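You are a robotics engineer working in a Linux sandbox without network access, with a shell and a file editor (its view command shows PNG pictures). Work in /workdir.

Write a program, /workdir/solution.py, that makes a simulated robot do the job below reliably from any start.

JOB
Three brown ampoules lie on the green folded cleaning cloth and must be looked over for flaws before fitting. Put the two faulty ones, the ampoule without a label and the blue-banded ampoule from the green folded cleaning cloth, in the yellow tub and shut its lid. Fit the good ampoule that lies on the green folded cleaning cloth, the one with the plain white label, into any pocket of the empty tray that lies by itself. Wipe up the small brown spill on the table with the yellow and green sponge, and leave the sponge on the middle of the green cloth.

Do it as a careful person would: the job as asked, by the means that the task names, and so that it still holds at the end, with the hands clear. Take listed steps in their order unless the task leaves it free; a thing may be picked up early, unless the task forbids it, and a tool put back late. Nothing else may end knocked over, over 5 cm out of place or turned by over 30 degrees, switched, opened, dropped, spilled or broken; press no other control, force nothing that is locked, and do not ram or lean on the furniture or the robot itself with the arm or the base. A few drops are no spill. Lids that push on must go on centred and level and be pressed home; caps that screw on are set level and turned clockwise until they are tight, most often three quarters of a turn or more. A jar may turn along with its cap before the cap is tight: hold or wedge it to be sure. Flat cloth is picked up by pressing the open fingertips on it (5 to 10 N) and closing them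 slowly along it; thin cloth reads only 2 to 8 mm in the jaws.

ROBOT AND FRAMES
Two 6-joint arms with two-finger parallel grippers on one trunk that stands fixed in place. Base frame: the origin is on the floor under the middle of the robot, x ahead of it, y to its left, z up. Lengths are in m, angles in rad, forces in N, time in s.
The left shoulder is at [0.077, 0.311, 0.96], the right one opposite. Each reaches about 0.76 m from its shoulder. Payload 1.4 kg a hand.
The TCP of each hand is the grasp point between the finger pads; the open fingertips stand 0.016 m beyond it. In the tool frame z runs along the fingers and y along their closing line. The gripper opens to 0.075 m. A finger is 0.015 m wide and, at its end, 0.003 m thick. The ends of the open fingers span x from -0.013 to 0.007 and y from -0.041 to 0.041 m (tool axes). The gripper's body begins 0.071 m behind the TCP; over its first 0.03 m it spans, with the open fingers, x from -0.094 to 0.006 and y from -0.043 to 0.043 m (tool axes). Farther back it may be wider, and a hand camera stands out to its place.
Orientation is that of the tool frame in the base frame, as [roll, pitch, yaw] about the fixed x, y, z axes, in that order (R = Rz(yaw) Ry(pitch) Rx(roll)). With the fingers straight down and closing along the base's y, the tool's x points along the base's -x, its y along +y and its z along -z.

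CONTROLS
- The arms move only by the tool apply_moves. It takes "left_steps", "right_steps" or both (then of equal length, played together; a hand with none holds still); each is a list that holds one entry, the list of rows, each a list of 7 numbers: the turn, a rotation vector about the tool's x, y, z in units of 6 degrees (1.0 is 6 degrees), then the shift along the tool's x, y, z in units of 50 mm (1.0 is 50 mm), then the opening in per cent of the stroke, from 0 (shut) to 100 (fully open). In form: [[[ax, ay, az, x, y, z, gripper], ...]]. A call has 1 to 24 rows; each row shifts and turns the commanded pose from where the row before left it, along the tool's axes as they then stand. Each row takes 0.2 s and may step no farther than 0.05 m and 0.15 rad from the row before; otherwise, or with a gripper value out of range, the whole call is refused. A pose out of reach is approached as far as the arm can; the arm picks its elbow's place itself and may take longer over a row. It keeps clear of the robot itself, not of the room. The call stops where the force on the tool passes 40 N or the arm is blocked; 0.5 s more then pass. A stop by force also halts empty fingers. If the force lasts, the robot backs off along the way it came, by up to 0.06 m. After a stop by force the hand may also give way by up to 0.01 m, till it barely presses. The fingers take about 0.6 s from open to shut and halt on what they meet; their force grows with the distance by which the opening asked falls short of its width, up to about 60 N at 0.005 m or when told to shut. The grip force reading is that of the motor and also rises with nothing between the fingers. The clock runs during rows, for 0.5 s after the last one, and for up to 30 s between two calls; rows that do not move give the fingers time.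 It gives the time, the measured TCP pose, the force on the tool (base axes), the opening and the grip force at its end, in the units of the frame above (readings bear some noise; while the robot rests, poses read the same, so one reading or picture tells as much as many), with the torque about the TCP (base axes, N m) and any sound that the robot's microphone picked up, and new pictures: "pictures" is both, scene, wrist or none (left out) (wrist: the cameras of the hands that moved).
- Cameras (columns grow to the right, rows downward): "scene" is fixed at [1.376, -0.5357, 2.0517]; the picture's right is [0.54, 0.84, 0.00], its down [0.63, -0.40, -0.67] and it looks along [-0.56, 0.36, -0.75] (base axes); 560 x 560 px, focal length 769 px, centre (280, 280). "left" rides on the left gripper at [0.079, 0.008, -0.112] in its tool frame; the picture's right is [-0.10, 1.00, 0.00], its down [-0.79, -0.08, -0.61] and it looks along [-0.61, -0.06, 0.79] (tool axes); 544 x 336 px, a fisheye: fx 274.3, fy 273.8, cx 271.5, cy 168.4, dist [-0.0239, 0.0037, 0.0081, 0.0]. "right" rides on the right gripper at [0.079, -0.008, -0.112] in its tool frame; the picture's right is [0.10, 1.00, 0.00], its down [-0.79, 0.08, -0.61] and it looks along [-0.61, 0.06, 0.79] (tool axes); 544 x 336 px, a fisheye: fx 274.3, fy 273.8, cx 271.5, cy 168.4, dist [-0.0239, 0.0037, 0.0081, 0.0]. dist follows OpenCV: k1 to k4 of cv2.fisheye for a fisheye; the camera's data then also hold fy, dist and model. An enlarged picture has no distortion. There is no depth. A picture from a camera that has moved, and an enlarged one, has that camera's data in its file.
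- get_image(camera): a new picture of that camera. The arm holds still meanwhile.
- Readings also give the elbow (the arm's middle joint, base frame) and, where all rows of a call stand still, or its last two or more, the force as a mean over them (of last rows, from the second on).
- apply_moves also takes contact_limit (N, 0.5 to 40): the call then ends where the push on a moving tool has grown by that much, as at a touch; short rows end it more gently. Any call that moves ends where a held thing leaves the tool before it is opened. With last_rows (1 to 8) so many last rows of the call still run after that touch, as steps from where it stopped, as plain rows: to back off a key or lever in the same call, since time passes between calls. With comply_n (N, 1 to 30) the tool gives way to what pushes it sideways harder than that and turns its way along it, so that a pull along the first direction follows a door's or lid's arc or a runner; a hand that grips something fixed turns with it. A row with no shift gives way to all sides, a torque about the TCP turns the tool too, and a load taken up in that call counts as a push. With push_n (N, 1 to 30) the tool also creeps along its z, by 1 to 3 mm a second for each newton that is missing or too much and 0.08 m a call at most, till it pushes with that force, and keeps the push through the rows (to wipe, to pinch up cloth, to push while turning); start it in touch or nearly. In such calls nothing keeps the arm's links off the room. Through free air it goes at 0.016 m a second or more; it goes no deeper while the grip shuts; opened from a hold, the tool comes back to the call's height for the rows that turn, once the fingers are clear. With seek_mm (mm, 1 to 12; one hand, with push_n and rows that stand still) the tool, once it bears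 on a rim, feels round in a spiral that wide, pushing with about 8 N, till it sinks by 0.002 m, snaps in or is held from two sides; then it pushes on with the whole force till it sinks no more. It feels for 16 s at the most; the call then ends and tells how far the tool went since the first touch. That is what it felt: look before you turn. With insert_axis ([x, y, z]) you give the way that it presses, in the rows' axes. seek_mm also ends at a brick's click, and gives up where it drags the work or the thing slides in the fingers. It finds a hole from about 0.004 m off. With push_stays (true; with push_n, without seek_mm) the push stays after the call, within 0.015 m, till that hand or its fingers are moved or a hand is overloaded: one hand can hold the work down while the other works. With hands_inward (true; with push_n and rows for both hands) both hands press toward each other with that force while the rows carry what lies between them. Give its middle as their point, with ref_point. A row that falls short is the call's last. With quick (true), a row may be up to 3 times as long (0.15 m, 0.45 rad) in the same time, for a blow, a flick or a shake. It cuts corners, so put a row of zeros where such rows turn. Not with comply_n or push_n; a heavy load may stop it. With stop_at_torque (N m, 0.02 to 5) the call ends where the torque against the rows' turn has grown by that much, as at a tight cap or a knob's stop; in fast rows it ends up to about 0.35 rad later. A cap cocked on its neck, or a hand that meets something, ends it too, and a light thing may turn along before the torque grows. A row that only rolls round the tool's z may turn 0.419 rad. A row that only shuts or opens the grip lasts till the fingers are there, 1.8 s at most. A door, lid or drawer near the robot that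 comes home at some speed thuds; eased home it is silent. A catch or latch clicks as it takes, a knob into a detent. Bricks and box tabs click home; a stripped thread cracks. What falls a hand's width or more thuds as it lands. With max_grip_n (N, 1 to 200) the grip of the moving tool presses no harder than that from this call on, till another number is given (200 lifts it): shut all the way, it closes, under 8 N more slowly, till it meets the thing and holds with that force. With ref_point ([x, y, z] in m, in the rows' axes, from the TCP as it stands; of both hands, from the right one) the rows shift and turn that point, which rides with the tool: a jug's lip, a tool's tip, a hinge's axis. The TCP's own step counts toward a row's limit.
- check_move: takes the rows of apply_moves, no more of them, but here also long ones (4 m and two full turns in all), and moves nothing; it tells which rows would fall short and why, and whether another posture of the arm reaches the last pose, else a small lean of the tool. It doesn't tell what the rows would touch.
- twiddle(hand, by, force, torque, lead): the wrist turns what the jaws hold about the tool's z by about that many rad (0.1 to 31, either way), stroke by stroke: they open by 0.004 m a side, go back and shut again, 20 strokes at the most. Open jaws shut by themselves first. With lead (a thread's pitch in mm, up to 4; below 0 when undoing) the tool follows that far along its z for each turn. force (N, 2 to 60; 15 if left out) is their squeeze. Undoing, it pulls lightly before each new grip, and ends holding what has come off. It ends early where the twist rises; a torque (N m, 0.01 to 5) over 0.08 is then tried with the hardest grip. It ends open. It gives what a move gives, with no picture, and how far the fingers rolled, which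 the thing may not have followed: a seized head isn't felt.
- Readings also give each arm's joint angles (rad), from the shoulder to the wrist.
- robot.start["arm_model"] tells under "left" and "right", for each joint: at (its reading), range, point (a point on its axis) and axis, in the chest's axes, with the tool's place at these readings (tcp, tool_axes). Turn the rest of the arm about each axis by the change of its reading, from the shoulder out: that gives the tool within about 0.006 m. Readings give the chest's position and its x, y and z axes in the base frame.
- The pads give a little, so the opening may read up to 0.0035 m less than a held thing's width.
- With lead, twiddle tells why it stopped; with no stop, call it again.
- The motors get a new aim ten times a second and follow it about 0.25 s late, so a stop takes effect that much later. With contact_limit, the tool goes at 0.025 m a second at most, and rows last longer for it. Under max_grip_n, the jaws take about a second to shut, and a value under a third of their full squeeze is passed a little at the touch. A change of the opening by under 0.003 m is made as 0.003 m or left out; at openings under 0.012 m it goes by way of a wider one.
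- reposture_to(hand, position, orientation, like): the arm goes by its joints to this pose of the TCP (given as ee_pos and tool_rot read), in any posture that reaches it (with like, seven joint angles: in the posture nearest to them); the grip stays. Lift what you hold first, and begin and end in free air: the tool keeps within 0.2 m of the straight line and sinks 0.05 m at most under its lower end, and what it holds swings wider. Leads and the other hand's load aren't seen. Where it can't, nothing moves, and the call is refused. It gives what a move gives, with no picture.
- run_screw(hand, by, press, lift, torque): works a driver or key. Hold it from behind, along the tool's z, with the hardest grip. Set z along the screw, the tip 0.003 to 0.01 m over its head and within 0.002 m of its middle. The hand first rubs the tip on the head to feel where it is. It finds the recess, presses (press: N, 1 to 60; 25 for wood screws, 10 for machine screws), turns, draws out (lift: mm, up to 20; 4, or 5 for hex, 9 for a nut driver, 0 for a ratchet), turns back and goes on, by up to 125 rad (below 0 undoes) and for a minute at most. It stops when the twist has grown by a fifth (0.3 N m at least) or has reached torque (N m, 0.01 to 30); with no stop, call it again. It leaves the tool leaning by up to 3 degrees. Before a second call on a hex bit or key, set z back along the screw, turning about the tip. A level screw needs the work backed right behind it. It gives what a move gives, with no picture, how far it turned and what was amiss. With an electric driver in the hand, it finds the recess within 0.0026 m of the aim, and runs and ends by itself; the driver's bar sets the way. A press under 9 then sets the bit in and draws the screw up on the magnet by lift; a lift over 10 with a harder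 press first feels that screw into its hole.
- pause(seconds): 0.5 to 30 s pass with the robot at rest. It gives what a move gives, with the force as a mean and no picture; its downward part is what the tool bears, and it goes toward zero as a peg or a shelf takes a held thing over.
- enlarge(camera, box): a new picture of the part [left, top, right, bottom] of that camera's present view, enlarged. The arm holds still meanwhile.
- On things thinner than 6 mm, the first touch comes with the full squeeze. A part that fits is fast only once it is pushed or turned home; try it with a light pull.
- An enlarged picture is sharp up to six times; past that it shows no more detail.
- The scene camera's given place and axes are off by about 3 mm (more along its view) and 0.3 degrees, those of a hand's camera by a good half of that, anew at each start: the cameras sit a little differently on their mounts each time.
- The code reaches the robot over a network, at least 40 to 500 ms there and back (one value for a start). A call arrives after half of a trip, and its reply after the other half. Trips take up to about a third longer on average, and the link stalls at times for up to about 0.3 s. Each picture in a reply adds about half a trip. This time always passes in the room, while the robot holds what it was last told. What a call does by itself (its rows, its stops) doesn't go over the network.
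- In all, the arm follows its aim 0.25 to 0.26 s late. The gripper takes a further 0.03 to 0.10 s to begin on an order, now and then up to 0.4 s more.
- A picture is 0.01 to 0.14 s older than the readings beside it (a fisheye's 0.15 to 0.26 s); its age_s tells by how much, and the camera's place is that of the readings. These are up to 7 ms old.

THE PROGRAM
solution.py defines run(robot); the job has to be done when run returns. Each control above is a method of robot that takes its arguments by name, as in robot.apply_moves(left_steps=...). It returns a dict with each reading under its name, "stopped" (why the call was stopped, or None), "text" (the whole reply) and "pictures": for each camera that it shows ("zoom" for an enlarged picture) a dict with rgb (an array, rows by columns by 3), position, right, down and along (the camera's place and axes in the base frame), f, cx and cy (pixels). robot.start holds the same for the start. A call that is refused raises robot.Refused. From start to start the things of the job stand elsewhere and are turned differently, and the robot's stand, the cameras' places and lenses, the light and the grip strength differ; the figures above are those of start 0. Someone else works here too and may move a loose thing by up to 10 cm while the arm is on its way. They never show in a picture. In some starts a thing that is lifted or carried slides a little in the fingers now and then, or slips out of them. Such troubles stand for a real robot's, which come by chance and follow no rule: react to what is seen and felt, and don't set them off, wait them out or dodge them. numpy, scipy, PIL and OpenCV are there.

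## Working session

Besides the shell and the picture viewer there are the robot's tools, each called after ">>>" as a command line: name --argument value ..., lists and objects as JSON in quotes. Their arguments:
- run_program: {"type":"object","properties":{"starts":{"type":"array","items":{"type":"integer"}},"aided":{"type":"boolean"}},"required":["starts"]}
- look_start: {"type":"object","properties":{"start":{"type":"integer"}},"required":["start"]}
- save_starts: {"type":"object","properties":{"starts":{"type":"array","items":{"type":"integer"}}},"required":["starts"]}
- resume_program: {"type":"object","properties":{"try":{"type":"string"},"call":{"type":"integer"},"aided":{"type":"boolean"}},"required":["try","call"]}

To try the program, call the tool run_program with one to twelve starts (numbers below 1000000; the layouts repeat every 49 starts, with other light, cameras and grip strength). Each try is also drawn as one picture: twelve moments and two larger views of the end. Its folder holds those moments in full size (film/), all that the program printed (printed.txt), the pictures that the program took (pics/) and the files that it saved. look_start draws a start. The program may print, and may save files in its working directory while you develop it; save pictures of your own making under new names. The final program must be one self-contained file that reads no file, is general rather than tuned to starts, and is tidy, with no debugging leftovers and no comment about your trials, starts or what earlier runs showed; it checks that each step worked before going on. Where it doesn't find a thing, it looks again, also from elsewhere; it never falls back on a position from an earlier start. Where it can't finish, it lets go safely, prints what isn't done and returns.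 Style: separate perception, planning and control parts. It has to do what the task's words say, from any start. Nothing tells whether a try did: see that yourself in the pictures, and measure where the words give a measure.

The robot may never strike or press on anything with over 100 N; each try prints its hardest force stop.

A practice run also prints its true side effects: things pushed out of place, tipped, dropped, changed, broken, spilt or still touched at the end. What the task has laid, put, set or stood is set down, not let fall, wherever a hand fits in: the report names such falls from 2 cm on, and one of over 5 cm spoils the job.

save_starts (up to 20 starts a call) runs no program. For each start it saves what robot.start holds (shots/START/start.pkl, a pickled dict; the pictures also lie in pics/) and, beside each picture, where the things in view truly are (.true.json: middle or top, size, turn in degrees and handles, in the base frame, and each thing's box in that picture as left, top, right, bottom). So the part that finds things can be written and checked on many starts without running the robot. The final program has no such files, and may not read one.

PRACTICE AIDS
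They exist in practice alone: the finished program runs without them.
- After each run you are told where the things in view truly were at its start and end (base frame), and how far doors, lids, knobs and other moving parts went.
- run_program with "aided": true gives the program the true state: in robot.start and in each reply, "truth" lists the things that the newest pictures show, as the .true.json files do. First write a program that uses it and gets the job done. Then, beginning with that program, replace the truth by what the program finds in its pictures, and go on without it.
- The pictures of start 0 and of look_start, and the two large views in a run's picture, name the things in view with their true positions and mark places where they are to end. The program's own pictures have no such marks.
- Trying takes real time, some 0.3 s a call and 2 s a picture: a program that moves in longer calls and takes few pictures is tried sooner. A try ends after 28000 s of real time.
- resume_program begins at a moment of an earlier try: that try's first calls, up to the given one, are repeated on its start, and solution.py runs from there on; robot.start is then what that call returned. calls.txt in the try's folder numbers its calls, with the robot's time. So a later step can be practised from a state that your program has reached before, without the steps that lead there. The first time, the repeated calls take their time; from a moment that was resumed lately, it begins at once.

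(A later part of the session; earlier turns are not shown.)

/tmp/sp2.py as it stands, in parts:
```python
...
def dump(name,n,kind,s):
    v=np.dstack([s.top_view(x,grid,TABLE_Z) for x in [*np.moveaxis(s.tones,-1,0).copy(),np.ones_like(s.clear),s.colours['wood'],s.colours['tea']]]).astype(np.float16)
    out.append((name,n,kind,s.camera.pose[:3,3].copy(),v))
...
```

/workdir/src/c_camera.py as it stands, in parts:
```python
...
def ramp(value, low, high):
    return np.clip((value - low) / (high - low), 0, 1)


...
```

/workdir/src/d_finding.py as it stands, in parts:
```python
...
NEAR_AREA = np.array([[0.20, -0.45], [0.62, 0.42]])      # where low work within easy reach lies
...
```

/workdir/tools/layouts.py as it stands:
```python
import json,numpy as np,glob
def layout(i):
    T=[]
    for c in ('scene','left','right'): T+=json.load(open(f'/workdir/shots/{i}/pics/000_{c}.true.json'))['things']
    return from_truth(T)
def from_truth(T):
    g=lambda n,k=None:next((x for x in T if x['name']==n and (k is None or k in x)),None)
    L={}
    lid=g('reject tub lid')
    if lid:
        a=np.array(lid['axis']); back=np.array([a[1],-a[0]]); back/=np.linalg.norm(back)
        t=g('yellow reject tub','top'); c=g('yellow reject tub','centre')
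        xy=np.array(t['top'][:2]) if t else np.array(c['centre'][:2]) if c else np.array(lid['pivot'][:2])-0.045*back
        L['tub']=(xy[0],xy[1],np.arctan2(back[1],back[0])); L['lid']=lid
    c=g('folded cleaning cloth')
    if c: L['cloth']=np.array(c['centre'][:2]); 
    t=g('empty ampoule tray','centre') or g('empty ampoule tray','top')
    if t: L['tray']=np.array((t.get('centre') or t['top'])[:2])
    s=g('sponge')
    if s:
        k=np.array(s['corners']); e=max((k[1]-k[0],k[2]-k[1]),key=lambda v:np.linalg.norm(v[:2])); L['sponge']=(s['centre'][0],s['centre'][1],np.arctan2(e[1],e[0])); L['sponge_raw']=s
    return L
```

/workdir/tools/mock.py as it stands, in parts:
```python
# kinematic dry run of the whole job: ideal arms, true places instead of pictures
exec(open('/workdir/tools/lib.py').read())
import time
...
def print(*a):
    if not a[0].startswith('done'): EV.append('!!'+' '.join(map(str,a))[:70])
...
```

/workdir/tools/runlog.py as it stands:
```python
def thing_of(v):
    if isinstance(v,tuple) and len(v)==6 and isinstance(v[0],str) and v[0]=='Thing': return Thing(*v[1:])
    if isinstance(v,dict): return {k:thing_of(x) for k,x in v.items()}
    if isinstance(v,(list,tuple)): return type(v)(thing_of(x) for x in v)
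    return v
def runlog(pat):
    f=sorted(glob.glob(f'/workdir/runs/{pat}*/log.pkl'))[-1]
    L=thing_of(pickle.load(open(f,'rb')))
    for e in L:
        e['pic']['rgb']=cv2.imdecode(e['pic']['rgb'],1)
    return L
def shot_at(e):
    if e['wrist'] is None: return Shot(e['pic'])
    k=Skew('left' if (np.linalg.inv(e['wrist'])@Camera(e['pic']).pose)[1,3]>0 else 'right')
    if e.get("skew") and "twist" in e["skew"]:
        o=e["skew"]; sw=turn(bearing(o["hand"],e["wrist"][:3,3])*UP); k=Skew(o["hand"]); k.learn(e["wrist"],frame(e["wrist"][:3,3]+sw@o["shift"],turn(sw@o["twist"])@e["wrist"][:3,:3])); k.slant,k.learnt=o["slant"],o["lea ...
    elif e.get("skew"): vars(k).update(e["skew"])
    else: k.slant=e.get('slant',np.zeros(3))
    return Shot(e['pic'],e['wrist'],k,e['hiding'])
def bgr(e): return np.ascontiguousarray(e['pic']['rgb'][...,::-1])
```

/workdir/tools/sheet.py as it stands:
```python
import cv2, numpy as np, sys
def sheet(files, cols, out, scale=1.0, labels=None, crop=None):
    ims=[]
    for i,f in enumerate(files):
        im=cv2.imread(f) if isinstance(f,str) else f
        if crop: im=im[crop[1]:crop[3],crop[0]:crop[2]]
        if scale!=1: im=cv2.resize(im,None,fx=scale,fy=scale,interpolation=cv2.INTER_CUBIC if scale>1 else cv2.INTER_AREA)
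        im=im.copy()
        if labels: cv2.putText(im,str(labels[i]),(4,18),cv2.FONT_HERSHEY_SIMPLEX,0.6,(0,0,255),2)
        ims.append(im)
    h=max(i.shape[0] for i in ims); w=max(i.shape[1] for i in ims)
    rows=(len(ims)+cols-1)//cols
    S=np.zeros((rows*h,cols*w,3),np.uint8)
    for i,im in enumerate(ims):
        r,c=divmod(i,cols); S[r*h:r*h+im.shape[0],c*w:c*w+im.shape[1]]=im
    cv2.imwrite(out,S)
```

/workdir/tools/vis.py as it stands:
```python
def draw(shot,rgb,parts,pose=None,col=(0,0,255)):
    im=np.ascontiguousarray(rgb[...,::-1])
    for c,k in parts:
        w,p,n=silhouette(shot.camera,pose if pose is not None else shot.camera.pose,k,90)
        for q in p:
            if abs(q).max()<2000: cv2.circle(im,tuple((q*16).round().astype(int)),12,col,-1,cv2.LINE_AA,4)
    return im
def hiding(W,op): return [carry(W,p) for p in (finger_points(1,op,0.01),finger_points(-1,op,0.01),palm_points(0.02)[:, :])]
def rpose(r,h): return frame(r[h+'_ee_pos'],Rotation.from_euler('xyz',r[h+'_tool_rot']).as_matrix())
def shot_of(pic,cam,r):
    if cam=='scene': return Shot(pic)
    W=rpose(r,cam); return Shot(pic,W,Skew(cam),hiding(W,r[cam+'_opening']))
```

```bash
cd /workdir && cat > /tmp/sp4.py <<'E'
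exec(open('/workdir/tools/lib.py').read())
S=pickle.load(open('/tmp/spills.pkl','rb'))
grid,out=pickle.load(open('/tmp/spviews.pkl','rb'))
cell=0.003
rows=[]
for name,n,kind,cam,v in out:
    v=v.astype(np.float32)
    tones,seen,wood,tea=v[...,:3],v[...,3],v[...,4],v[...,5]
    w=(wood*(1-tea))[...,None]*(seen[...,None]>0.99)
    blur=lambda x:cv2.GaussianBlur(x,(0,0),0.02/cell)
    red,blue,light=np.moveaxis(tones-blur(tones*w)/(blur(np.repeat(w,3,2))+1e-4),-1,0)
    stain=(light<-0.17)&(red>0.06)&(blue<-0.12)&(seen>0.99)
    stain=ndimage.binary_opening(stain,np.ones((2,2)))
    lab,cnt=ndimage.label(stain)
    for k,box in enumerate(ndimage.find_objects(lab),1):
        box=tuple(slice(max(s.start-6,0),s.stop+6) for s in box)
        m=lab[box]==k
        if m.sum()<12: continue
        d=ndimage.distance_transform_edt(~m)
        ring=(d>2)&(d<=4)
        c=grid[box][m].mean(0)
        if (c<NEAR_AREA[0]).any() or (c>NEAR_AREA[1]).any(): continue
        true=np.linalg.norm(c-S[n])<0.075 if n in S else (0.3<c[0]<0.48 and -0.29<c[1]<-0.12)
        rows.append((true,kind,name,m.sum()*9,(wood[box][ring]>0.5).mean(),ndimage.distance_transform_edt(m).max()*3,red[box][m].mean(),blue[box][m].mean(),light[box][m].mean(),*c))
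pickle.dump(rows,open('/tmp/sprows.pkl','wb'))
for kind in('scene','wrist'):
  for true in (1,0):
    A=np.array([r[3:9] for r in rows if r[0]==true and r[1]==kind and r[4]>0.9])
    print(kind,true,len(A),'area ring thick dred dblue dlight')
    if len(A): print(np.percentile(A,[0,2,10,50,90,98,100],axis=0).round(3))
for r in sorted(rows,key=lambda r:-r[4]):
    if not r[0] and r[4]>0.6 and r[5]>5: print(r[1:3],np.round(r[3:],3))
print()
A=np.array([r[4] for r in rows if r[0] and r[5]>8]); print(np.histogram(A,np.arange(0,1.05,0.1)))
E
time python3 /tmp/sp4.py
```

```text
scene 1 85 area ring thick dred dblue dlight
[[1395.       0.964   12.369    0.1     -0.359   -0.425]
 [1589.4      0.979   14.36     0.108   -0.355   -0.412]
 [1731.6      1.      18.248    0.114   -0.35    -0.376]
 [1836.       1.      20.125    0.121   -0.323   -0.335]
 [1899.       1.      21.       0.133   -0.281   -0.309]
 [1931.76     1.      21.       0.137   -0.244   -0.29 ]
 [1962.       1.      21.213    0.143   -0.212   -0.286]]
scene 0 1 area ring thick dred dblue dlight
[[1683.       0.907    6.708    0.078   -0.573   -0.296]
 [1683.       0.907    6.708    0.078   -0.573   -0.296]
 [1683.       0.907    6.708    0.078   -0.573   -0.296]
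 [1683.       0.907    6.708    0.078   -0.573   -0.296]
 [1683.       0.907    6.708    0.078   -0.573   -0.296]
 [1683.       0.907    6.708    0.078   -0.573   -0.296]
 [1683.       0.907    6.708    0.078   -0.573   -0.296]]
wrist 1 300 area ring thick dred dblue dlight
[[ 189.       0.904    6.       0.087   -0.388   -0.493]
 [ 494.82     0.906    8.485    0.097   -0.353   -0.464]
 [1512.       0.948   18.248    0.109   -0.339   -0.43 ]
 [1800.       1.      20.125    0.12    -0.307   -0.339]
 [1953.9      1.      21.       0.134   -0.234   -0.293]
 [2043.18     1.      21.213    0.17    -0.21    -0.272]
 [2142.       1.      21.213    0.24    -0.194   -0.202]]
wrist 0 3 area ring thick dred dblue dlight
[[ 459.       0.906    6.       0.072   -0.329   -0.497]
 [ 469.08     0.906    6.028    0.072   -0.329   -0.491]
 [ 509.4      0.907    6.142    0.073   -0.328   -0.469]
 [ 711.       0.912    6.708    0.077   -0.322   -0.359]
 [1582.2      0.952   10.942    0.078   -0.275   -0.292]
 [1756.44     0.96    11.788    0.079   -0.266   -0.279]
 [1800.       0.962   12.       0.079   -0.263   -0.276]]
('wrist', '042_start196005#2') [711.      0.962   6.708   0.072  -0.263  -0.276   0.612  -0.214]
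('wrist', '042_start196044#37') [1800.       0.912   12.       0.079   -0.329   -0.359    0.579   -0.314]
('scene', '041_start108722#0') [1683.       0.907    6.708    0.078   -0.573   -0.296    0.57     0.004]
('wrist', '029_start544777#59') [459.      0.906   6.      0.077  -0.322  -0.497   0.58   -0.348]
('wrist', '037_start28133#39') [900.      0.899   9.487   0.073  -0.29   -0.282   0.575  -0.226]
('wrist', '037_start61711#37') [1152.       0.899   10.817    0.076   -0.313   -0.365    0.562   -0.27 ]
('scene', '037_start75146#0') [1656.       0.898    6.708    0.08    -0.57    -0.323    0.507   -0.081]
('wrist', '027_start205#1') [1215.       0.868   12.       0.078   -0.354   -0.353    0.539   -0.233]
('scene', '025_start181#0') [333.      0.867   6.      0.089  -0.504  -0.346   0.538  -0.128]
('scene', '027_start181#0') [333.      0.867   6.      0.089  -0.504  -0.346   0.538  -0.128]
('scene', '028_start181#0') [333.      0.867   6.      0.089  -0.504  -0.346   0.538  -0.128]
('wrist', '029_start346211#37') [1242.       0.863   12.       0.073   -0.317   -0.328    0.57    -0.223]
('wrist', '041_start147000#2') [351.      0.862   6.      0.072  -0.287  -0.251   0.556  -0.176]
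('wrist', '025_start188#43') [369.      0.856   6.      0.076  -0.28   -0.275   0.618  -0.343]
('wrist', '042_start196025#2') [1251.       0.854    8.485    0.085   -0.322   -0.326    0.599   -0.261]
('wrist', '037_start68432#2') [243.      0.851   6.      0.066  -0.263  -0.308   0.563  -0.227]
('wrist', '027_start218#70') [855.      0.848   6.      0.07   -0.28   -0.271   0.558  -0.275]
('wrist', '029_start495143#37') [1431.       0.847   10.817    0.081   -0.34    -0.377    0.519   -0.229]
('wrist', '028_start205#1') [1260.       0.844   12.       0.077   -0.354   -0.36     0.539   -0.234]
('scene', 'shot38') [1350.       0.843   12.369    0.1     -0.607   -0.357    0.591   -0.305]
('wrist', '025_start188#45') [810.      0.842   6.708   0.076  -0.282  -0.284   0.61   -0.325]
('wrist', '042_start196005#20') [675.      0.841   6.708   0.073  -0.288  -0.311   0.603  -0.237]
('wrist', '037_start75146#170') [2232.       0.841   13.416    0.07    -0.279   -0.317    0.468   -0.396]
('scene', 'shot33') [1287.       0.84     8.485    0.074   -0.367   -0.37     0.488   -0.38 ]
('wrist', '033_start1006#43') [2277.       0.838   12.369    0.073   -0.458   -0.338    0.555   -0.079]
('wrist', '033_start1003#1') [1062.       0.838    9.       0.072   -0.317   -0.332    0.518   -0.203]
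('wrist', '042_start147018#35') [1593.       0.838   12.       0.071   -0.299   -0.326    0.609   -0.248]
('wrist', '042_start196044#34') [4005.       0.837   15.       0.11    -0.673   -0.373    0.597   -0.044]
('wrist', '041_start147018#1') [1341.       0.835    9.       0.078   -0.33    -0.342    0.611   -0.234]
('wrist', '037_start75146#122') [2097.       0.834   12.369    0.069   -0.272   -0.306    0.468   -0.396]
('wrist', '042_start196025#39') [1989.       0.832   12.       0.087   -0.365   -0.373    0.606   -0.254]
('wrist', '042_start147018#1') [1341.       0.83     9.       0.078   -0.334   -0.337    0.612   -0.233]
('scene', 'shot2') [495.      0.83    6.      0.068  -0.311  -0.287   0.524  -0.313]
('wrist', '025_start188#57') [1071.       0.828    8.485    0.077   -0.307   -0.308    0.602   -0.306]
('wrist', '037_start68432#2') [594.      0.822   6.708   0.071  -0.287  -0.269   0.548  -0.18 ]
('scene', '037_start81863#0') [5913.       0.815   26.833    0.141   -0.918   -0.689    0.481   -0.135]
('wrist', '033_start1006#167') [396.      0.811   6.708   0.068  -0.288  -0.246   0.576  -0.268]
('wrist', '037_start48281#37') [2394.       0.811   10.817    0.077   -0.348   -0.368    0.546   -0.224]
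('wrist', '033_start1006#167') [1908.       0.81    15.       0.072   -0.46    -0.319    0.562   -0.11 ]
('wrist', '041_start95292#33') [729.      0.809   9.      0.07   -0.291  -0.297   0.435  -0.341]
('wrist', '041_start147000#2') [468.      0.808   6.708   0.07   -0.269  -0.301   0.58   -0.217]
('wrist', '029_start246924#1') [1656.       0.808    8.485    0.075   -0.329   -0.309    0.523   -0.189]
('wrist', '033_start1006#79') [2754.       0.806   15.       0.073   -0.452   -0.327    0.565   -0.09 ]
('wrist', '042_start196031#1') [1926.       0.806   10.817    0.088   -0.503   -0.397    0.596   -0.034]
('wrist', '033_start1006#146') [2421.       0.804   12.728    0.075   -0.447   -0.336    0.555   -0.078]
('wrist', '037_start34847#9') [585.      0.803   6.      0.069  -0.286  -0.263   0.501  -0.307]
('wrist', '027_start181#1') [675.      0.802   6.      0.076  -0.325  -0.352   0.424  -0.241]
('wrist', '029_start544777#72') [5238.       0.8     15.       0.1     -0.584   -0.373    0.583   -0.049]
('wrist', '033_start1006#43') [279.      0.797   6.708   0.067  -0.287  -0.249   0.561  -0.24 ]
('wrist', '033_start1006#102') [225.      0.797   6.708   0.066  -0.295  -0.268   0.562  -0.245]
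('scene', 'shot14') [3132.       0.797   21.213    0.092   -0.527   -0.349    0.534   -0.162]
('wrist', '033_start1006#146') [351.      0.793   6.      0.068  -0.29   -0.251   0.562  -0.24 ]
('wrist', '033_start1006#65') [261.      0.789   6.      0.064  -0.284  -0.25    0.565  -0.248]
('wrist', '041_start147028#1') [1242.       0.789    8.485    0.069   -0.324   -0.323    0.555   -0.192]
('wrist', '027_start218#110') [513.      0.789   6.      0.069  -0.278  -0.271   0.538  -0.281]
('wrist', '029_start296571#1') [1296.       0.788   10.817    0.12    -0.317   -0.335    0.515   -0.203]
('wrist', '032_start712345#1') [3330.       0.788   15.       0.104   -0.589   -0.406    0.513   -0.056]
('wrist', '033_start1006#79') [270.      0.788   6.      0.067  -0.301  -0.239   0.575  -0.272]
('wrist', '041_start147011#1') [1323.       0.787    9.       0.079   -0.338   -0.344    0.549   -0.159]
('wrist', '027_start218#51') [414.      0.785   6.      0.071  -0.271  -0.303   0.511  -0.325]
('wrist', '037_start54995#41') [1890.       0.784   10.817    0.079   -0.335   -0.338    0.433   -0.136]
('wrist', '029_start395853#1') [1692.       0.784   12.369    0.095   -0.518   -0.424    0.606   -0.02 ]
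('wrist', '033_start1006#138') [2574.       0.783   15.       0.073   -0.454   -0.313    0.565   -0.092]
('wrist', '028_start205#27') [2574.       0.783   15.297    0.094   -0.544   -0.395    0.547   -0.053]
('wrist', '041_start95292#31') [990.      0.783   9.      0.069  -0.304  -0.272   0.436  -0.309]
('wrist', '042_start196005#10') [558.      0.782   6.      0.069  -0.275  -0.288   0.599  -0.237]
('wrist', '033_start1006#200') [261.      0.782   6.      0.066  -0.306  -0.24    0.549  -0.225]
('wrist', '033_start1006#65') [1377.       0.782   12.369    0.076   -0.476   -0.354    0.552   -0.1  ]
('wrist', '042_start147011#1') [1350.       0.782    9.       0.079   -0.336   -0.34     0.549   -0.159]
('wrist', '033_start1005#51') [1917.       0.781   10.817    0.084   -0.361   -0.374    0.604   -0.247]
('scene', '041_start102006#0') [1053.       0.78     6.708    0.069   -0.552   -0.285    0.566    0.038]
('wrist', '027_start205#88') [306.      0.779   6.708   0.066  -0.31   -0.291   0.574  -0.199]
('wrist', '028_start205#1') [5490.       0.778   33.541    0.1     -0.61    -0.295    0.594   -0.109]
('wrist', '032_start734512#41') [171.      0.778   6.      0.075  -0.328  -0.365   0.446  -0.347]
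('wrist', '036_start1006#0') [225.      0.778   6.      0.068  -0.279  -0.247   0.561  -0.254]
('scene', '025_start188#0') [4644.       0.777   26.833    0.099   -0.742   -0.577    0.553   -0.137]
('scene', '026_start188#0') [4644.       0.777   26.833    0.099   -0.742   -0.577    0.553   -0.137]
('scene', '027_start188#0') [4644.       0.777   26.833    0.099   -0.742   -0.577    0.553   -0.137]
('scene', '028_start188#0') [4644.       0.777   26.833    0.099   -0.742   -0.577    0.553   -0.137]
('wrist', '027_start218#35') [351.      0.777   6.      0.07   -0.268  -0.275   0.515  -0.331]
('scene', '029_start445491#0') [1053.       0.776    9.       0.07    -0.341   -0.299    0.429   -0.277]
('wrist', '041_start128867#1') [1449.       0.776   10.817    0.073   -0.317   -0.312    0.494   -0.203]
('wrist', '042_start196041#46') [1827.       0.776   12.       0.08    -0.314   -0.349    0.612   -0.299]
('scene', 'shot45') [1053.       0.775    9.487    0.078   -0.396   -0.263    0.516   -0.097]
('wrist', '025_start181#1') [675.      0.774   6.      0.075  -0.322  -0.339   0.424  -0.241]
('wrist', '027_start218#86') [369.      0.774   6.      0.069  -0.264  -0.27    0.541  -0.28 ]
('wrist', '029_start197275#20') [198.      0.773   6.708   0.083  -0.392  -0.293   0.452  -0.136]
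('wrist', '032_start700058#34') [4320.       0.773   15.       0.111   -0.643   -0.384    0.589   -0.042]
('scene', '029_start594400#0') [1971.       0.772    9.       0.079   -0.481   -0.33     0.485   -0.161]
('scene', '032_start594400#0') [1971.       0.772    9.       0.079   -0.481   -0.33     0.485   -0.161]
('scene', 'shot18') [1773.       0.772   12.       0.083   -0.326   -0.332    0.596   -0.253]
('wrist', '028_start218#19') [153.      0.77    6.      0.079  -0.417  -0.303   0.493  -0.179]
('wrist', '027_start205#1') [5661.       0.769   35.114    0.1     -0.612   -0.294    0.594   -0.109]
('scene', '037_start81863#0') [2682.       0.769   20.125    0.089   -0.494   -0.324    0.568   -0.193]
('wrist', '037_start54995#9') [207.      0.768   6.      0.066  -0.298  -0.299   0.416  -0.202]
('scene', '033_start1002#0') [6894.       0.767   27.659    0.114   -0.763   -0.562    0.477   -0.18 ]
('wrist', '042_start196016#39') [2565.       0.766   12.728    0.085   -0.367   -0.382    0.551   -0.219]
('wrist', '033_start1006#2') [306.      0.765   6.      0.072  -0.304  -0.298   0.588  -0.231]
('wrist', '041_start108722#41') [1323.       0.764   12.369    0.071   -0.29    -0.324    0.485   -0.156]
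('scene', 'shot11') [4698.       0.764   25.456    0.112   -0.901   -0.69     0.614   -0.008]
('wrist', '027_start218#70') [333.      0.763   6.      0.068  -0.269  -0.269   0.515  -0.326]
('scene', '032_start700058#0') [5490.       0.762   25.632    0.136   -0.935   -0.618    0.511   -0.054]
('wrist', '027_start205#41') [405.      0.76    6.708   0.072  -0.342  -0.319   0.573  -0.199]
('wrist', '028_start181#1') [738.      0.76    6.708   0.073  -0.316  -0.335   0.424  -0.242]
('wrist', '029_start544777#132') [4257.       0.759   13.416    0.088   -0.509   -0.368    0.569   -0.051]
('wrist', '033_start1002#21') [153.      0.758   6.      0.08   -0.441  -0.262   0.49   -0.165]
('scene', '032_start734512#0') [180.      0.758   6.      0.069  -0.36   -0.395   0.54   -0.322]
('wrist', '027_start218#86') [468.      0.757   6.      0.066  -0.255  -0.28    0.511  -0.321]
('wrist', '037_start61711#9') [261.      0.756   6.      0.068  -0.29   -0.272   0.54   -0.281]
('wrist', '041_start115438#2') [351.      0.753   6.      0.07   -0.333  -0.335   0.533  -0.383]
('scene', 'shot48') [1116.       0.752    8.485    0.073   -0.349   -0.348    0.55    -0.272]
('wrist', '028_start188#44') [1638.       0.749    9.487    0.076   -0.313   -0.331    0.604   -0.31 ]
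('wrist', '025_start188#43') [549.      0.748   6.708   0.078  -0.26   -0.272   0.603  -0.297]
('wrist', '027_start218#35') [468.      0.747   6.      0.069  -0.28   -0.27    0.538  -0.283]
('scene', '042_start196031#0') [7578.       0.747   30.       0.118   -0.856   -0.629    0.531   -0.137]
('scene', 'shot44') [7704.       0.746   29.547    0.128   -0.799   -0.511    0.567   -0.122]
('wrist', '041_start122153#20') [171.      0.746   6.      0.087  -0.437  -0.33    0.44   -0.076]
('wrist', '027_start218#110') [468.      0.745   6.      0.069  -0.264  -0.293   0.511  -0.321]
('wrist', '037_start28133#2') [1089.       0.745    8.485    0.079   -0.305   -0.313    0.58    -0.221]
('wrist', '037_start81863#41') [1341.       0.744    9.       0.077   -0.324   -0.354    0.437   -0.411]
('wrist', '033_start1006#116') [333.      0.744   6.      0.076  -0.304  -0.331   0.563  -0.26 ]
('wrist', '027_start205#104') [270.      0.744   6.708   0.073  -0.338  -0.304   0.574  -0.197]
('wrist', '041_start102006#37') [1773.       0.743   10.817    0.078   -0.344   -0.369    0.604   -0.222]
('wrist', '033_start1006#102') [2223.       0.741   12.369    0.074   -0.471   -0.334    0.555   -0.082]
('wrist', '029_start544777#59') [5202.       0.74    15.       0.099   -0.591   -0.363    0.581   -0.048]
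('wrist', '027_start157#28') [207.      0.74    6.      0.066  -0.27   -0.253   0.52   -0.326]
('wrist', '029_start445491#19') [198.      0.739   6.      0.083  -0.434  -0.284   0.503  -0.093]
('scene', 'shot27') [5319.       0.739   33.       0.095   -0.725   -0.545    0.429   -0.107]
('scene', '027_start234#0') [1467.       0.738   12.369    0.101   -0.654   -0.374    0.588   -0.314]
('wrist', '029_start544777#65') [1512.       0.738    9.       0.083   -0.304   -0.326    0.579   -0.314]
('wrist', '028_start157#9') [144.      0.738   6.      0.065  -0.301  -0.244   0.515  -0.325]
('wrist', '029_start197275#10') [144.      0.738   6.      0.076  -0.418  -0.289   0.451  -0.141]
< truncated lines 165-337 >
...  -0.077]
('wrist', '033_start1002#9') [1107.       0.65    12.       0.095   -0.463   -0.417    0.482   -0.153]
('wrist', '042_start147029#37') [1395.       0.649    9.       0.081   -0.338   -0.379    0.436   -0.372]
('wrist', '027_start218#1') [2664.       0.649   12.369    0.101   -0.531   -0.348    0.559   -0.164]
('wrist', '028_start202#9') [693.      0.647   8.485   0.073  -0.309  -0.286   0.535  -0.245]
('wrist', '032_start723451#1') [720.      0.647   8.485   0.075  -0.332  -0.335   0.562  -0.229]
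('wrist', '033_start1005#28') [675.      0.647  10.817   0.071  -0.319  -0.344   0.595  -0.21 ]
('wrist', '042_start147018#34') [14463.        0.647    33.        0.111    -0.601    -0.361     0.569     0.052]
('wrist', '029_start544777#138') [4995.       0.647   21.633    0.079   -0.495   -0.316    0.564   -0.063]
('wrist', '037_start28133#41') [927.      0.646   9.      0.08   -0.324  -0.385   0.579  -0.265]
('wrist', '042_start196005#20') [171.      0.646   6.      0.074  -0.442  -0.281   0.463  -0.116]
('wrist', '033_start1001#9') [1134.       0.646   16.155    0.083   -0.381   -0.399    0.572   -0.179]
('scene', '029_start147656#0') [603.      0.646   6.708   0.089  -0.457  -0.449   0.595  -0.239]
('wrist', '027_start218#78') [864.      0.645  12.      0.072  -0.278  -0.338   0.524  -0.289]
('scene', '029_start594400#0') [594.      0.645   9.      0.073  -0.341  -0.335   0.457  -0.353]
('scene', '032_start594400#0') [594.      0.645   9.      0.073  -0.341  -0.335   0.457  -0.353]
('scene', 'shot48') [306.      0.645   6.      0.072  -0.497  -0.355   0.561   0.097]
('wrist', '041_start115438#10') [1098.       0.645    8.485    0.079   -0.492   -0.243    0.581   -0.059]
('wrist', '033_start1006#116') [270.      0.645   6.708   0.072  -0.46   -0.253   0.57   -0.039]
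('wrist', '042_start147029#2') [2097.       0.644   15.       0.097   -0.574   -0.27     0.52    -0.142]
('wrist', '037_start61711#1') [873.      0.644   9.      0.072  -0.308  -0.327   0.556  -0.279]
('wrist', '027_start218#35') [2628.       0.643    9.487    0.082   -0.475   -0.35     0.519   -0.145]
('wrist', '037_start75146#100') [108.      0.643   6.      0.064  -0.319  -0.261   0.452  -0.314]
('wrist', '037_start75146#111') [180.      0.643   6.      0.065  -0.294  -0.263   0.435  -0.341]
('scene', 'shot40') [1692.       0.642   10.817    0.085   -0.465   -0.439    0.536   -0.209]
('wrist', '027_start218#27') [1530.       0.642   12.369    0.074   -0.485   -0.323    0.545   -0.096]
('scene', 'shot15') [6192.       0.642   26.833    0.121   -0.842   -0.574    0.468   -0.161]
('wrist', '041_start147011#65') [549.      0.641   9.487   0.078  -0.325  -0.441   0.56   -0.187]
('scene', 'shot10') [6471.       0.641   25.456    0.118   -0.854   -0.613    0.519   -0.142]
('scene', '037_start88578#0') [783.      0.641   6.      0.079  -0.451  -0.342   0.575  -0.037]
('wrist', '029_start544777#97') [1197.       0.64     9.487    0.075   -0.249   -0.255    0.573   -0.331]
('wrist', '027_start218#49') [882.      0.639  12.369   0.075  -0.306  -0.36    0.518  -0.291]
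('wrist', '032_start734512#10') [297.      0.639   6.      0.078  -0.397  -0.273   0.537  -0.141]
('scene', '041_start147018#0') [6948.       0.639   24.739    0.082   -0.611   -0.465    0.564   -0.028]
('scene', '042_start147018#0') [6948.       0.639   24.739    0.082   -0.611   -0.465    0.564   -0.028]
('scene', 'shot47') [2619.       0.638   18.       0.087   -0.482   -0.346    0.549   -0.046]
('wrist', '027_start188#83') [2556.       0.638   16.155    0.093   -0.486   -0.339    0.588   -0.132]
('scene', 'shot30') [1170.       0.638    9.       0.073   -0.503   -0.299    0.466   -0.149]
('wrist', '029_start98042#9') [1449.       0.638   16.155    0.082   -0.301   -0.354    0.562   -0.272]
('wrist', '028_start157#39') [972.      0.637  13.416   0.082  -0.346  -0.387   0.524  -0.331]
('wrist', '028_start218#1') [2421.       0.637   12.369    0.101   -0.536   -0.352    0.557   -0.165]
('scene', '041_start147011#0') [8523.       0.637   36.125    0.143   -0.896   -0.724    0.587    0.02 ]
('scene', '042_start147011#0') [8523.       0.637   36.125    0.143   -0.896   -0.724    0.587    0.02 ]
('wrist', '037_start75146#133') [207.      0.636   6.708   0.066  -0.321  -0.256   0.455  -0.333]
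('scene', 'shot27') [1233.       0.635    9.487    0.078   -0.568   -0.315    0.448    0.023]
('wrist', '042_start196031#34') [5688.       0.635   20.125    0.076   -0.484   -0.301    0.602   -0.126]
('wrist', '037_start75146#59') [1539.       0.635    9.       0.084   -0.349   -0.395    0.436   -0.377]
('wrist', '027_start218#33') [801.      0.635  12.      0.075  -0.299  -0.332   0.525  -0.293]
('scene', 'shot32') [1485.       0.634   15.       0.069   -0.504   -0.305    0.503   -0.001]
('wrist', '033_start1006#20') [1746.       0.634    9.       0.076   -0.476   -0.336    0.555   -0.078]
('scene', 'shot35') [3015.       0.634   20.125    0.098   -0.537   -0.279    0.54    -0.084]
('wrist', '027_start188#84') [1215.       0.633    9.487    0.077   -0.304   -0.327    0.609   -0.324]
('wrist', '027_start218#70') [2403.       0.632    9.       0.081   -0.472   -0.344    0.52    -0.143]
('scene', 'shot0') [459.      0.632   6.      0.09   -0.425  -0.491   0.608  -0.232]
('wrist', '029_start544777#109') [4968.       0.632   21.633    0.079   -0.492   -0.313    0.564   -0.062]
('scene', '032_start734512#0') [3762.       0.632   18.       0.083   -0.596   -0.298    0.517   -0.05 ]
('wrist', '037_start75146#144') [756.      0.632   8.485   0.068  -0.251  -0.319   0.476  -0.411]
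('wrist', '027_start218#110') [2349.       0.631    9.       0.082   -0.479   -0.36     0.516   -0.141]
('wrist', '028_start218#34') [5913.       0.631   24.       0.09    -0.51    -0.34     0.548   -0.177]
('wrist', '037_start48281#1') [279.      0.631   6.      0.071  -0.281  -0.342   0.517  -0.199]
('wrist', '042_start196030#1') [2682.       0.631   15.297    0.086   -0.535   -0.288    0.452   -0.139]
('wrist', '041_start128867#38') [2637.       0.631    9.       0.081   -0.428   -0.354    0.483   -0.066]
('wrist', '029_start544777#86') [4986.       0.63    24.187    0.08    -0.5     -0.318    0.565   -0.063]
('scene', 'shot8') [225.      0.63    6.      0.072  -0.301  -0.27    0.558  -0.267]
('wrist', '037_start54995#1') [999.      0.63    9.      0.078  -0.381  -0.338   0.429  -0.166]
('wrist', '032_start723451#9') [1260.       0.629   13.416    0.078   -0.317   -0.34     0.5     -0.242]
('wrist', '041_start147018#63') [135.      0.629   6.      0.066  -0.304  -0.422   0.601  -0.211]
('scene', 'shot15') [297.      0.627   8.485   0.083  -0.584  -0.237   0.562  -0.131]
('scene', 'shot17') [1971.       0.627    9.487    0.087   -0.415   -0.399    0.463   -0.18 ]
('wrist', '027_start157#1') [405.      0.627   9.      0.074  -0.325  -0.33    0.574  -0.239]
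('scene', '041_start95292#0') [1206.       0.626   10.817    0.083   -0.398   -0.411    0.492   -0.332]
('scene', '042_start95292#0') [1206.       0.626   10.817    0.083   -0.398   -0.411    0.492   -0.332]
('scene', 'shot24') [7335.       0.626   32.45     0.126   -0.882   -0.738    0.584   -0.143]
('wrist', '032_start723451#19') [2007.       0.626    9.       0.081   -0.478   -0.288    0.538   -0.112]
('wrist', '028_start181#9') [630.      0.625  12.      0.071  -0.36   -0.387   0.425  -0.211]
('scene', '037_start68432#0') [207.      0.625   6.      0.069  -0.497  -0.268   0.617   0.012]
('wrist', '041_start128867#19') [153.      0.625   6.      0.071  -0.444  -0.262   0.504  -0.102]
('scene', '029_start395853#0') [1719.       0.624    9.487    0.081   -0.393   -0.408    0.581   -0.259]
('wrist', '027_start218#102') [1485.       0.624   13.416    0.073   -0.475   -0.312    0.545   -0.094]
('wrist', '029_start594400#39') [792.      0.623   6.708   0.079  -0.337  -0.374   0.405  -0.363]
('wrist', '033_start1002#58') [2115.       0.623   12.       0.088   -0.465   -0.378    0.491   -0.124]
('wrist', '027_start157#56') [1305.       0.623   12.369    0.08    -0.344   -0.394    0.522   -0.323]
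('wrist', '033_start1006#116') [603.      0.623   6.      0.073  -0.301  -0.324   0.589  -0.215]
('wrist', '032_start734512#2') [495.      0.622   8.485   0.086  -0.497  -0.382   0.526  -0.12 ]
('scene', '029_start644034#0') [1080.       0.62     8.485    0.074   -0.548   -0.308    0.445    0.014]
('scene', '037_start28133#0') [216.      0.62    6.      0.072  -0.358  -0.299   0.616  -0.2  ]
('wrist', '033_start1002#9') [711.      0.619  10.817   0.076  -0.393  -0.405   0.492  -0.258]
('wrist', '033_start1006#72') [378.      0.619   8.485   0.073  -0.428  -0.361   0.565  -0.032]
('scene', '027_start205#0') [1224.       0.618    8.485    0.089   -0.469   -0.458    0.586   -0.246]
('scene', '028_start205#0') [1224.       0.618    8.485    0.089   -0.469   -0.458    0.586   -0.246]
('wrist', '027_start218#43') [738.      0.618  12.      0.072  -0.284  -0.335   0.525  -0.291]
('scene', 'shot3') [2268.       0.618    9.       0.074   -0.53    -0.312    0.477   -0.068]
('wrist', '041_start95292#9') [4446.       0.617   17.493    0.088   -0.536   -0.381    0.612   -0.202]
('wrist', '029_start445491#9') [1206.       0.617    9.487    0.073   -0.398   -0.334    0.484   -0.031]
('scene', '037_start14703#0') [702.      0.617   6.708   0.075  -0.389  -0.412   0.517  -0.36 ]
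('wrist', '042_start196005#37') [414.      0.616   9.      0.075  -0.326  -0.432   0.588  -0.255]
('wrist', '027_start218#53') [900.      0.616  12.      0.074  -0.301  -0.347   0.523  -0.291]
('scene', 'shot4') [4428.       0.615   24.187    0.089   -0.574   -0.323    0.444   -0.051]
('scene', 'shot2') [1935.       0.615   15.       0.082   -0.563   -0.29     0.51    -0.039]
('scene', '033_start1004#0') [8631.       0.615   36.62     0.123   -0.887   -0.733    0.57    -0.129]
('wrist', '037_start75146#70') [117.      0.614   6.      0.064  -0.324  -0.263   0.455  -0.333]
('scene', '037_start81863#0') [765.      0.614   6.      0.082  -0.451  -0.451   0.487  -0.387]
('scene', '041_start135582#0') [7119.       0.613   37.108    0.139   -0.986   -0.828    0.524    0.071]
('wrist', '027_start157#1') [720.      0.613  10.817   0.077  -0.322  -0.326   0.55   -0.314]
('wrist', '027_start218#94') [864.      0.613  12.      0.078  -0.306  -0.328   0.52   -0.289]
('scene', 'shot6') [333.      0.612   8.485   0.071  -0.367  -0.421   0.516  -0.247]
('wrist', '029_start197275#41') [1845.       0.612   12.       0.075   -0.44    -0.325    0.456   -0.063]
('wrist', '041_start147029#2') [2178.       0.612   15.       0.095   -0.576   -0.261    0.52    -0.142]
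('wrist', '042_start147029#10') [15786.        0.612    45.793     0.104    -0.64     -0.676     0.569    -0.086]
('scene', '041_start147018#0') [531.      0.612   6.      0.068  -0.545  -0.313   0.603   0.076]
('scene', '042_start147018#0') [531.      0.612   6.      0.068  -0.545  -0.313   0.603   0.076]
('wrist', '029_start594400#1') [2097.       0.611   12.       0.075   -0.493   -0.263    0.448   -0.14 ]
('scene', '026_start157#0') [207.      0.611   6.      0.079  -0.433  -0.389   0.54   -0.253]
('scene', '027_start157#0') [207.      0.611   6.      0.079  -0.433  -0.389   0.54   -0.253]
('wrist', '027_start218#104') [819.      0.611  12.      0.069  -0.276  -0.334   0.52   -0.291]
('scene', '028_start157#0') [207.      0.611   6.      0.079  -0.433  -0.389   0.54   -0.253]
('scene', 'shot29') [3060.       0.611    9.487    0.077   -0.511   -0.318    0.515   -0.11 ]
('wrist', '029_start346211#20') [468.      0.611   6.      0.086  -0.392  -0.259   0.558  -0.126]
('scene', '041_start122153#0') [135.      0.61    6.      0.073  -0.427  -0.396   0.568  -0.212]
('wrist', '027_start181#19') [279.      0.61    6.      0.074  -0.397  -0.277   0.487  -0.109]
('wrist', '027_start218#19') [828.      0.61   12.369   0.076  -0.308  -0.35    0.52   -0.292]
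('wrist', '029_start544777#43') [7272.       0.609   21.213    0.078   -0.476   -0.325    0.569   -0.112]
('wrist', '041_start147029#10') [13095.        0.608    33.136     0.123    -0.666    -0.636     0.57     -0.034]
('wrist', '027_start205#88') [3258.       0.608   15.       0.074   -0.483   -0.315    0.581   -0.095]
('wrist', '028_start157#38') [4086.       0.608   18.248    0.079   -0.496   -0.291    0.553   -0.146]
('scene', '037_start61711#0') [2448.       0.608   13.416    0.073   -0.483   -0.311    0.617   -0.098]
('wrist', '041_start135582#19') [1089.       0.606    9.       0.078   -0.367   -0.327    0.602    0.024]
('wrist', '037_start34847#19') [351.      0.606   6.      0.071  -0.429  -0.275   0.579  -0.064]
('scene', 'shot44') [1287.       0.606   15.       0.076   -0.577   -0.291    0.533   -0.032]
('wrist', '042_start147011#35') [684.      0.606  12.      0.079  -0.329  -0.413   0.563  -0.189]
('wrist', '037_start81863#2') [1341.       0.606    6.708    0.082   -0.448   -0.384    0.539   -0.179]
('scene', '032_start723451#0') [378.      0.606   6.      0.09   -0.452  -0.483   0.574  -0.271]
('scene', '037_start28133#0') [1935.       0.605   10.817    0.082   -0.459   -0.27     0.604   -0.106]
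('wrist', '025_start188#31') [639.      0.605   8.485   0.08   -0.307  -0.343   0.579  -0.275]
('wrist', '042_start196025#37') [7956.       0.605   29.547    0.083   -0.489   -0.267    0.617   -0.056]
('wrist', '041_start95292#50') [414.      0.604   6.708   0.067  -0.309  -0.308   0.429  -0.33 ]
('wrist', '029_start197275#43') [675.      0.604   6.      0.083  -0.348  -0.409   0.433  -0.344]
('wrist', '042_start196030#1') [2547.       0.604   16.155    0.079   -0.511   -0.292    0.445   -0.232]
('wrist', '037_start75146#148') [1449.       0.604   10.817    0.071   -0.482   -0.342    0.469   -0.06 ]
('wrist', '037_start75146#63') [7299.       0.603   24.187    0.092   -0.54    -0.36     0.46    -0.086]
('scene', '029_start147656#0') [117.      0.603   6.      0.068  -0.36   -0.345   0.607  -0.146]
('wrist', '029_start544777#159') [6489.       0.603   18.974    0.075   -0.479   -0.326    0.566   -0.094]
('scene', '037_start54995#0') [1728.       0.603    9.       0.096   -0.481   -0.46     0.469   -0.197]
('wrist', '032_start594400#37') [792.      0.603   6.      0.076  -0.322  -0.37    0.407  -0.366]
('wrist', '027_start218#86') [2619.       0.602    9.       0.082   -0.477   -0.337    0.519   -0.149]
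('wrist', '033_start1001#117') [7443.       0.602   18.       0.086   -0.517   -0.32     0.614   -0.034]
('scene', 'shot37') [3492.       0.602   16.155    0.088   -0.509   -0.284    0.545   -0.024]
('wrist', '032_start712345#9') [972.      0.601   6.      0.069  -0.388  -0.321   0.484  -0.046]
('wrist', '033_start1002#64') [7650.       0.601   29.547    0.088   -0.508   -0.313    0.557   -0.16 ]
('wrist', '037_start21417#36') [7875.       0.601   23.431    0.102   -0.582   -0.341    0.463    0.028]

(array([  0,   0,   1,   1,   1,  14,  15,  31,  40, 386]), array([0. , 0.1, 0.2, 0.3, 0.4, 0.5, 0.6, 0.7, 0.8, 0.9, 1. ]))
real	0m5.352s
user	0m5.121s
sys	0m0.352s
```

```bash
cd /workdir && cat > /tmp/sp5.py <<'E'
exec(open('/workdir/tools/lib.py').read())
S=pickle.load(open('/tmp/spills.pkl','rb'))
grid,out=pickle.load(open('/tmp/spviews.pkl','rb'))
cell=0.003
yy,xx=np.mgrid[-13:14,-13:14]*cell; rr=np.hypot(xx,yy)
disc=(rr<0.014).astype(np.float32); disc/=disc.sum()
ring=((rr>0.031)&(rr<0.037)).astype(np.float32); ring/=ring.sum()
f=lambda im,k:cv2.filter2D(im.astype(np.float32),-1,k,borderType=0)
rows=[]
for name,n,kind,cam,v in out:
    v=v.astype(np.float32)
    tones,seen,wood,tea=v[...,:3],v[...,3],v[...,4],v[...,5]
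    w=wood*(1-tea)
    blur=lambda x:cv2.GaussianBlur(x,(0,0),0.02/cell)
    dark=blur(tones[...,2]*w)/(blur(w)+1e-4)-tones[...,2]
    stain=tea*ramp(dark,0.12,0.22)
    plain=wood*(1-ramp(dark,0.15,0.25))
    score=f(stain,disc)+f(plain,ring)-1
    old=((2*f(tea,disc)-f(seen,disc))+0.6*(2*f(wood,ring)-f(seen,ring)))/1.6
    near=np.linalg.norm(grid-S[n],axis=-1)<0.085 if n in S else (np.abs(grid-[0.39,-0.2])<[0.09,0.1]).all(-1)
    inner=np.zeros_like(near); inner[17:-17,17:-17]=1
    r=[kind,name]
    for m in (near,~near&inner):
        i=np.unravel_index(np.where(m,score,-9).argmax(),score.shape)
        r+=[score[i],old[m].max(),grid[i].round(3)]
    rows.append(r)
for kind in('scene','wrist'):
    A=np.array([(r[2],r[3],r[5],r[6]) for r in rows if r[0]==kind])
    print(kind,len(A),'true new>0.55',(A[:,0]>0.55).sum(),'old>0.5',(A[:,1]>0.5).sum(),'false new',np.sort(A[:,2])[-8:].round(2),'old>0.5',(A[:,3]>0.5).sum())
    print(np.histogram(A[A[:,1]>0.5,0],np.arange(0,1.15,0.1))[0])
for r in sorted(rows,key=lambda r:-r[5])[:10]: print(r[:2],round(r[5],2),r[7])
for r in sorted(rows,key=lambda r:r[2]):
    if r[3]>0.5 and r[2]<0.62: print('weak',r[:2],round(r[2],2),round(r[3],2),r[4])
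E
time python3 /tmp/sp5.py
```

```text
scene 125 true new>0.55 96 old>0.5 97 false new [0.04 0.04 0.04 0.05 0.06 0.08 0.08 0.42] old>0.5 3
[ 0  0  1  0  0  0  2  3  8 51 32]
wrist 585 true new>0.55 359 old>0.5 359 false new [0.39 0.42 0.43 0.47 0.49 0.53 0.58 0.64] old>0.5 37
[  0   1   3   2   2   5  13  18  36 204  75]
['wrist', '027_start234#9'] 0.64 [ 0.492 -0.326]
['wrist', '027_start234#16'] 0.58 [ 0.495 -0.338]
['wrist', '027_start234#24'] 0.53 [ 0.492 -0.341]
['wrist', '029_start98042#9'] 0.49 [ 0.555 -0.272]
['wrist', '029_start296571#1'] 0.47 [ 0.51  -0.221]
['wrist', '029_start296571#63'] 0.43 [0.516 0.019]
['wrist', '032_start723451#9'] 0.42 [ 0.495 -0.239]
['scene', '042_start196030#0'] 0.42 [ 0.501 -0.221]
['wrist', '041_start108722#2'] 0.39 [0.516 0.004]
['wrist', '027_start234#26'] 0.36 [ 0.522 -0.137]
weak ['wrist', '033_start1002#42'] 0.12 0.51 [ 0.366 -0.242]
weak ['wrist', '033_start1005#1'] 0.21 0.53 [ 0.459 -0.14 ]
weak ['wrist', '037_start75146#122'] 0.25 0.56 [ 0.351 -0.203]
weak ['scene', 'shot12'] 0.27 0.51 [ 0.393 -0.146]
weak ['wrist', '037_start75146#170'] 0.29 0.58 [ 0.348 -0.2  ]
weak ['wrist', '042_start196030#1'] 0.31 0.77 [ 0.333 -0.176]
weak ['wrist', '029_start246924#1'] 0.4 0.69 [ 0.345 -0.176]
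weak ['wrist', '026_start157#26'] 0.45 0.73 [ 0.378 -0.251]
weak ['wrist', '042_start196038#1'] 0.48 0.74 [ 0.396 -0.248]
weak ['wrist', '029_start544777#72'] 0.51 0.58 [ 0.441 -0.215]
weak ['wrist', '041_start128867#1'] 0.57 0.79 [ 0.36  -0.176]
weak ['wrist', '041_start147028#1'] 0.58 0.82 [ 0.399 -0.191]
weak ['wrist', '029_start544777#46'] 0.58 0.62 [ 0.441 -0.221]
weak ['wrist', '027_start234#1'] 0.6 0.83 [ 0.393 -0.26 ]
weak ['wrist', '027_start234#26'] 0.61 0.84 [ 0.381 -0.26 ]
weak ['wrist', '033_start1002#36'] 0.61 0.86 [ 0.381 -0.26 ]
weak ['wrist', '029_start544777#59'] 0.62 0.67 [ 0.441 -0.221]
real	0m17.359s
user	0m16.374s
sys	0m0.848s
```

```bash
cd /workdir && cat > /tmp/sp5.py <<'E'
exec(open('/workdir/tools/lib.py').read())
import re
S=pickle.load(open('/tmp/spills.pkl','rb'))
grid,out=pickle.load(open('/tmp/spviews.pkl','rb'))
close=set()
for d in glob.glob('runs/*/debug.txt'):
    t=open(d).read().split('spill_left')[0]
    for m in re.finditer(r'> inspect [LR] spill.*?sight #(\d+)',t,re.S): close.add(d.split('/')[1]+'#'+m.group(1))
cell=0.003
yy,xx=np.mgrid[-13:14,-13:14]*cell; rr=np.hypot(xx,yy)
disc=(rr<0.014).astype(np.float32); disc/=disc.sum()
ring=((rr>0.031)&(rr<0.037)).astype(np.float32); ring/=ring.sum()
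f=lambda im,k:cv2.filter2D(im.astype(np.float32),-1,k,borderType=0)
R={w:[] for w in (1,1.5,2)}
for name,n,kind,cam,v in out:
    v=v.astype(np.float32)
    tones,seen,wood,tea=v[...,:3],v[...,3],v[...,4],v[...,5]
    w=wood*(1-tea)
    blur=lambda x:cv2.GaussianBlur(x,(0,0),0.02/cell)
    dark=blur(tones[...,2]*w)/(blur(w)+1e-4)-tones[...,2]
    stain=tea*ramp(dark,0.12,0.22)
    plain=wood*(1-stain)
    near=np.linalg.norm(grid-S[n],axis=-1)<0.085 if n in S else (np.abs(grid-[0.39,-0.2])<[0.09,0.1]).all(-1)
    inner=np.zeros_like(near); inner[17:-17,17:-17]=1
    a,b=f(stain,disc),f(plain,ring)
    for k in R:
      score=a-k*(1-b)
      r=['close' if name in close else kind,name]
      for m in (near,~near&inner):
        i=np.unravel_index(np.where(m,score,-9).argmax(),score.shape)
        r+=[score[i],grid[i].round(3)]
      R[k].append(r)
for k,rows in R.items():
  print('weight',k)
  for kind in('scene','wrist','close'):
    A=np.array([(r[2],r[4]) for r in rows if r[0]==kind])
    print(' ',kind,len(A),'true >0.55',(A[:,0]>0.55).sum(),'false',np.sort(A[:,1])[-6:].round(2), np.sort(A[:,0])[:9].round(2) if kind=='close' else '')
for r in sorted(R[2],key=lambda r:r[2]):
    if r[0]=='close' and r[2]<0.7: print(r[1],round(r[2],2),r[3])
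E
time python3 /tmp/sp5.py
```

```text
weight 1
  scene 125 true >0.55 96 false [0.04 0.05 0.06 0.08 0.08 0.47] 
  wrist 510 true >0.55 286 false [0.45 0.5  0.5  0.53 0.58 0.63] 
  close 75 true >0.55 74 false [0.   0.   0.   0.02 0.04 0.44] [-1.    0.8   0.87  0.88  0.88  0.88  0.88  0.89  0.89]
weight 1.5
  scene 125 true >0.55 96 false [0.04 0.04 0.05 0.08 0.08 0.39] 
  wrist 510 true >0.55 274 false [0.27 0.29 0.32 0.37 0.37 0.45] 
  close 75 true >0.55 74 false [0.   0.   0.   0.   0.02 0.17] [-1.5   0.7   0.8   0.81  0.81  0.83  0.83  0.83  0.83]
weight 2
  scene 125 true >0.55 94 false [0.04 0.04 0.05 0.07 0.07 0.31] 
  wrist 510 true >0.55 261 false [0.09 0.12 0.14 0.17 0.23 0.28] 
  close 75 true >0.55 74 false [0.   0.   0.   0.   0.   0.02] [-2.    0.61  0.74  0.75  0.75  0.77  0.77  0.77  0.78]
042_start196030#42 -2.0 [ 0.261 -0.212]
033_start1005#56 0.61 [ 0.426 -0.146]
real	0m7.175s
user	0m6.433s
sys	0m0.801s
```

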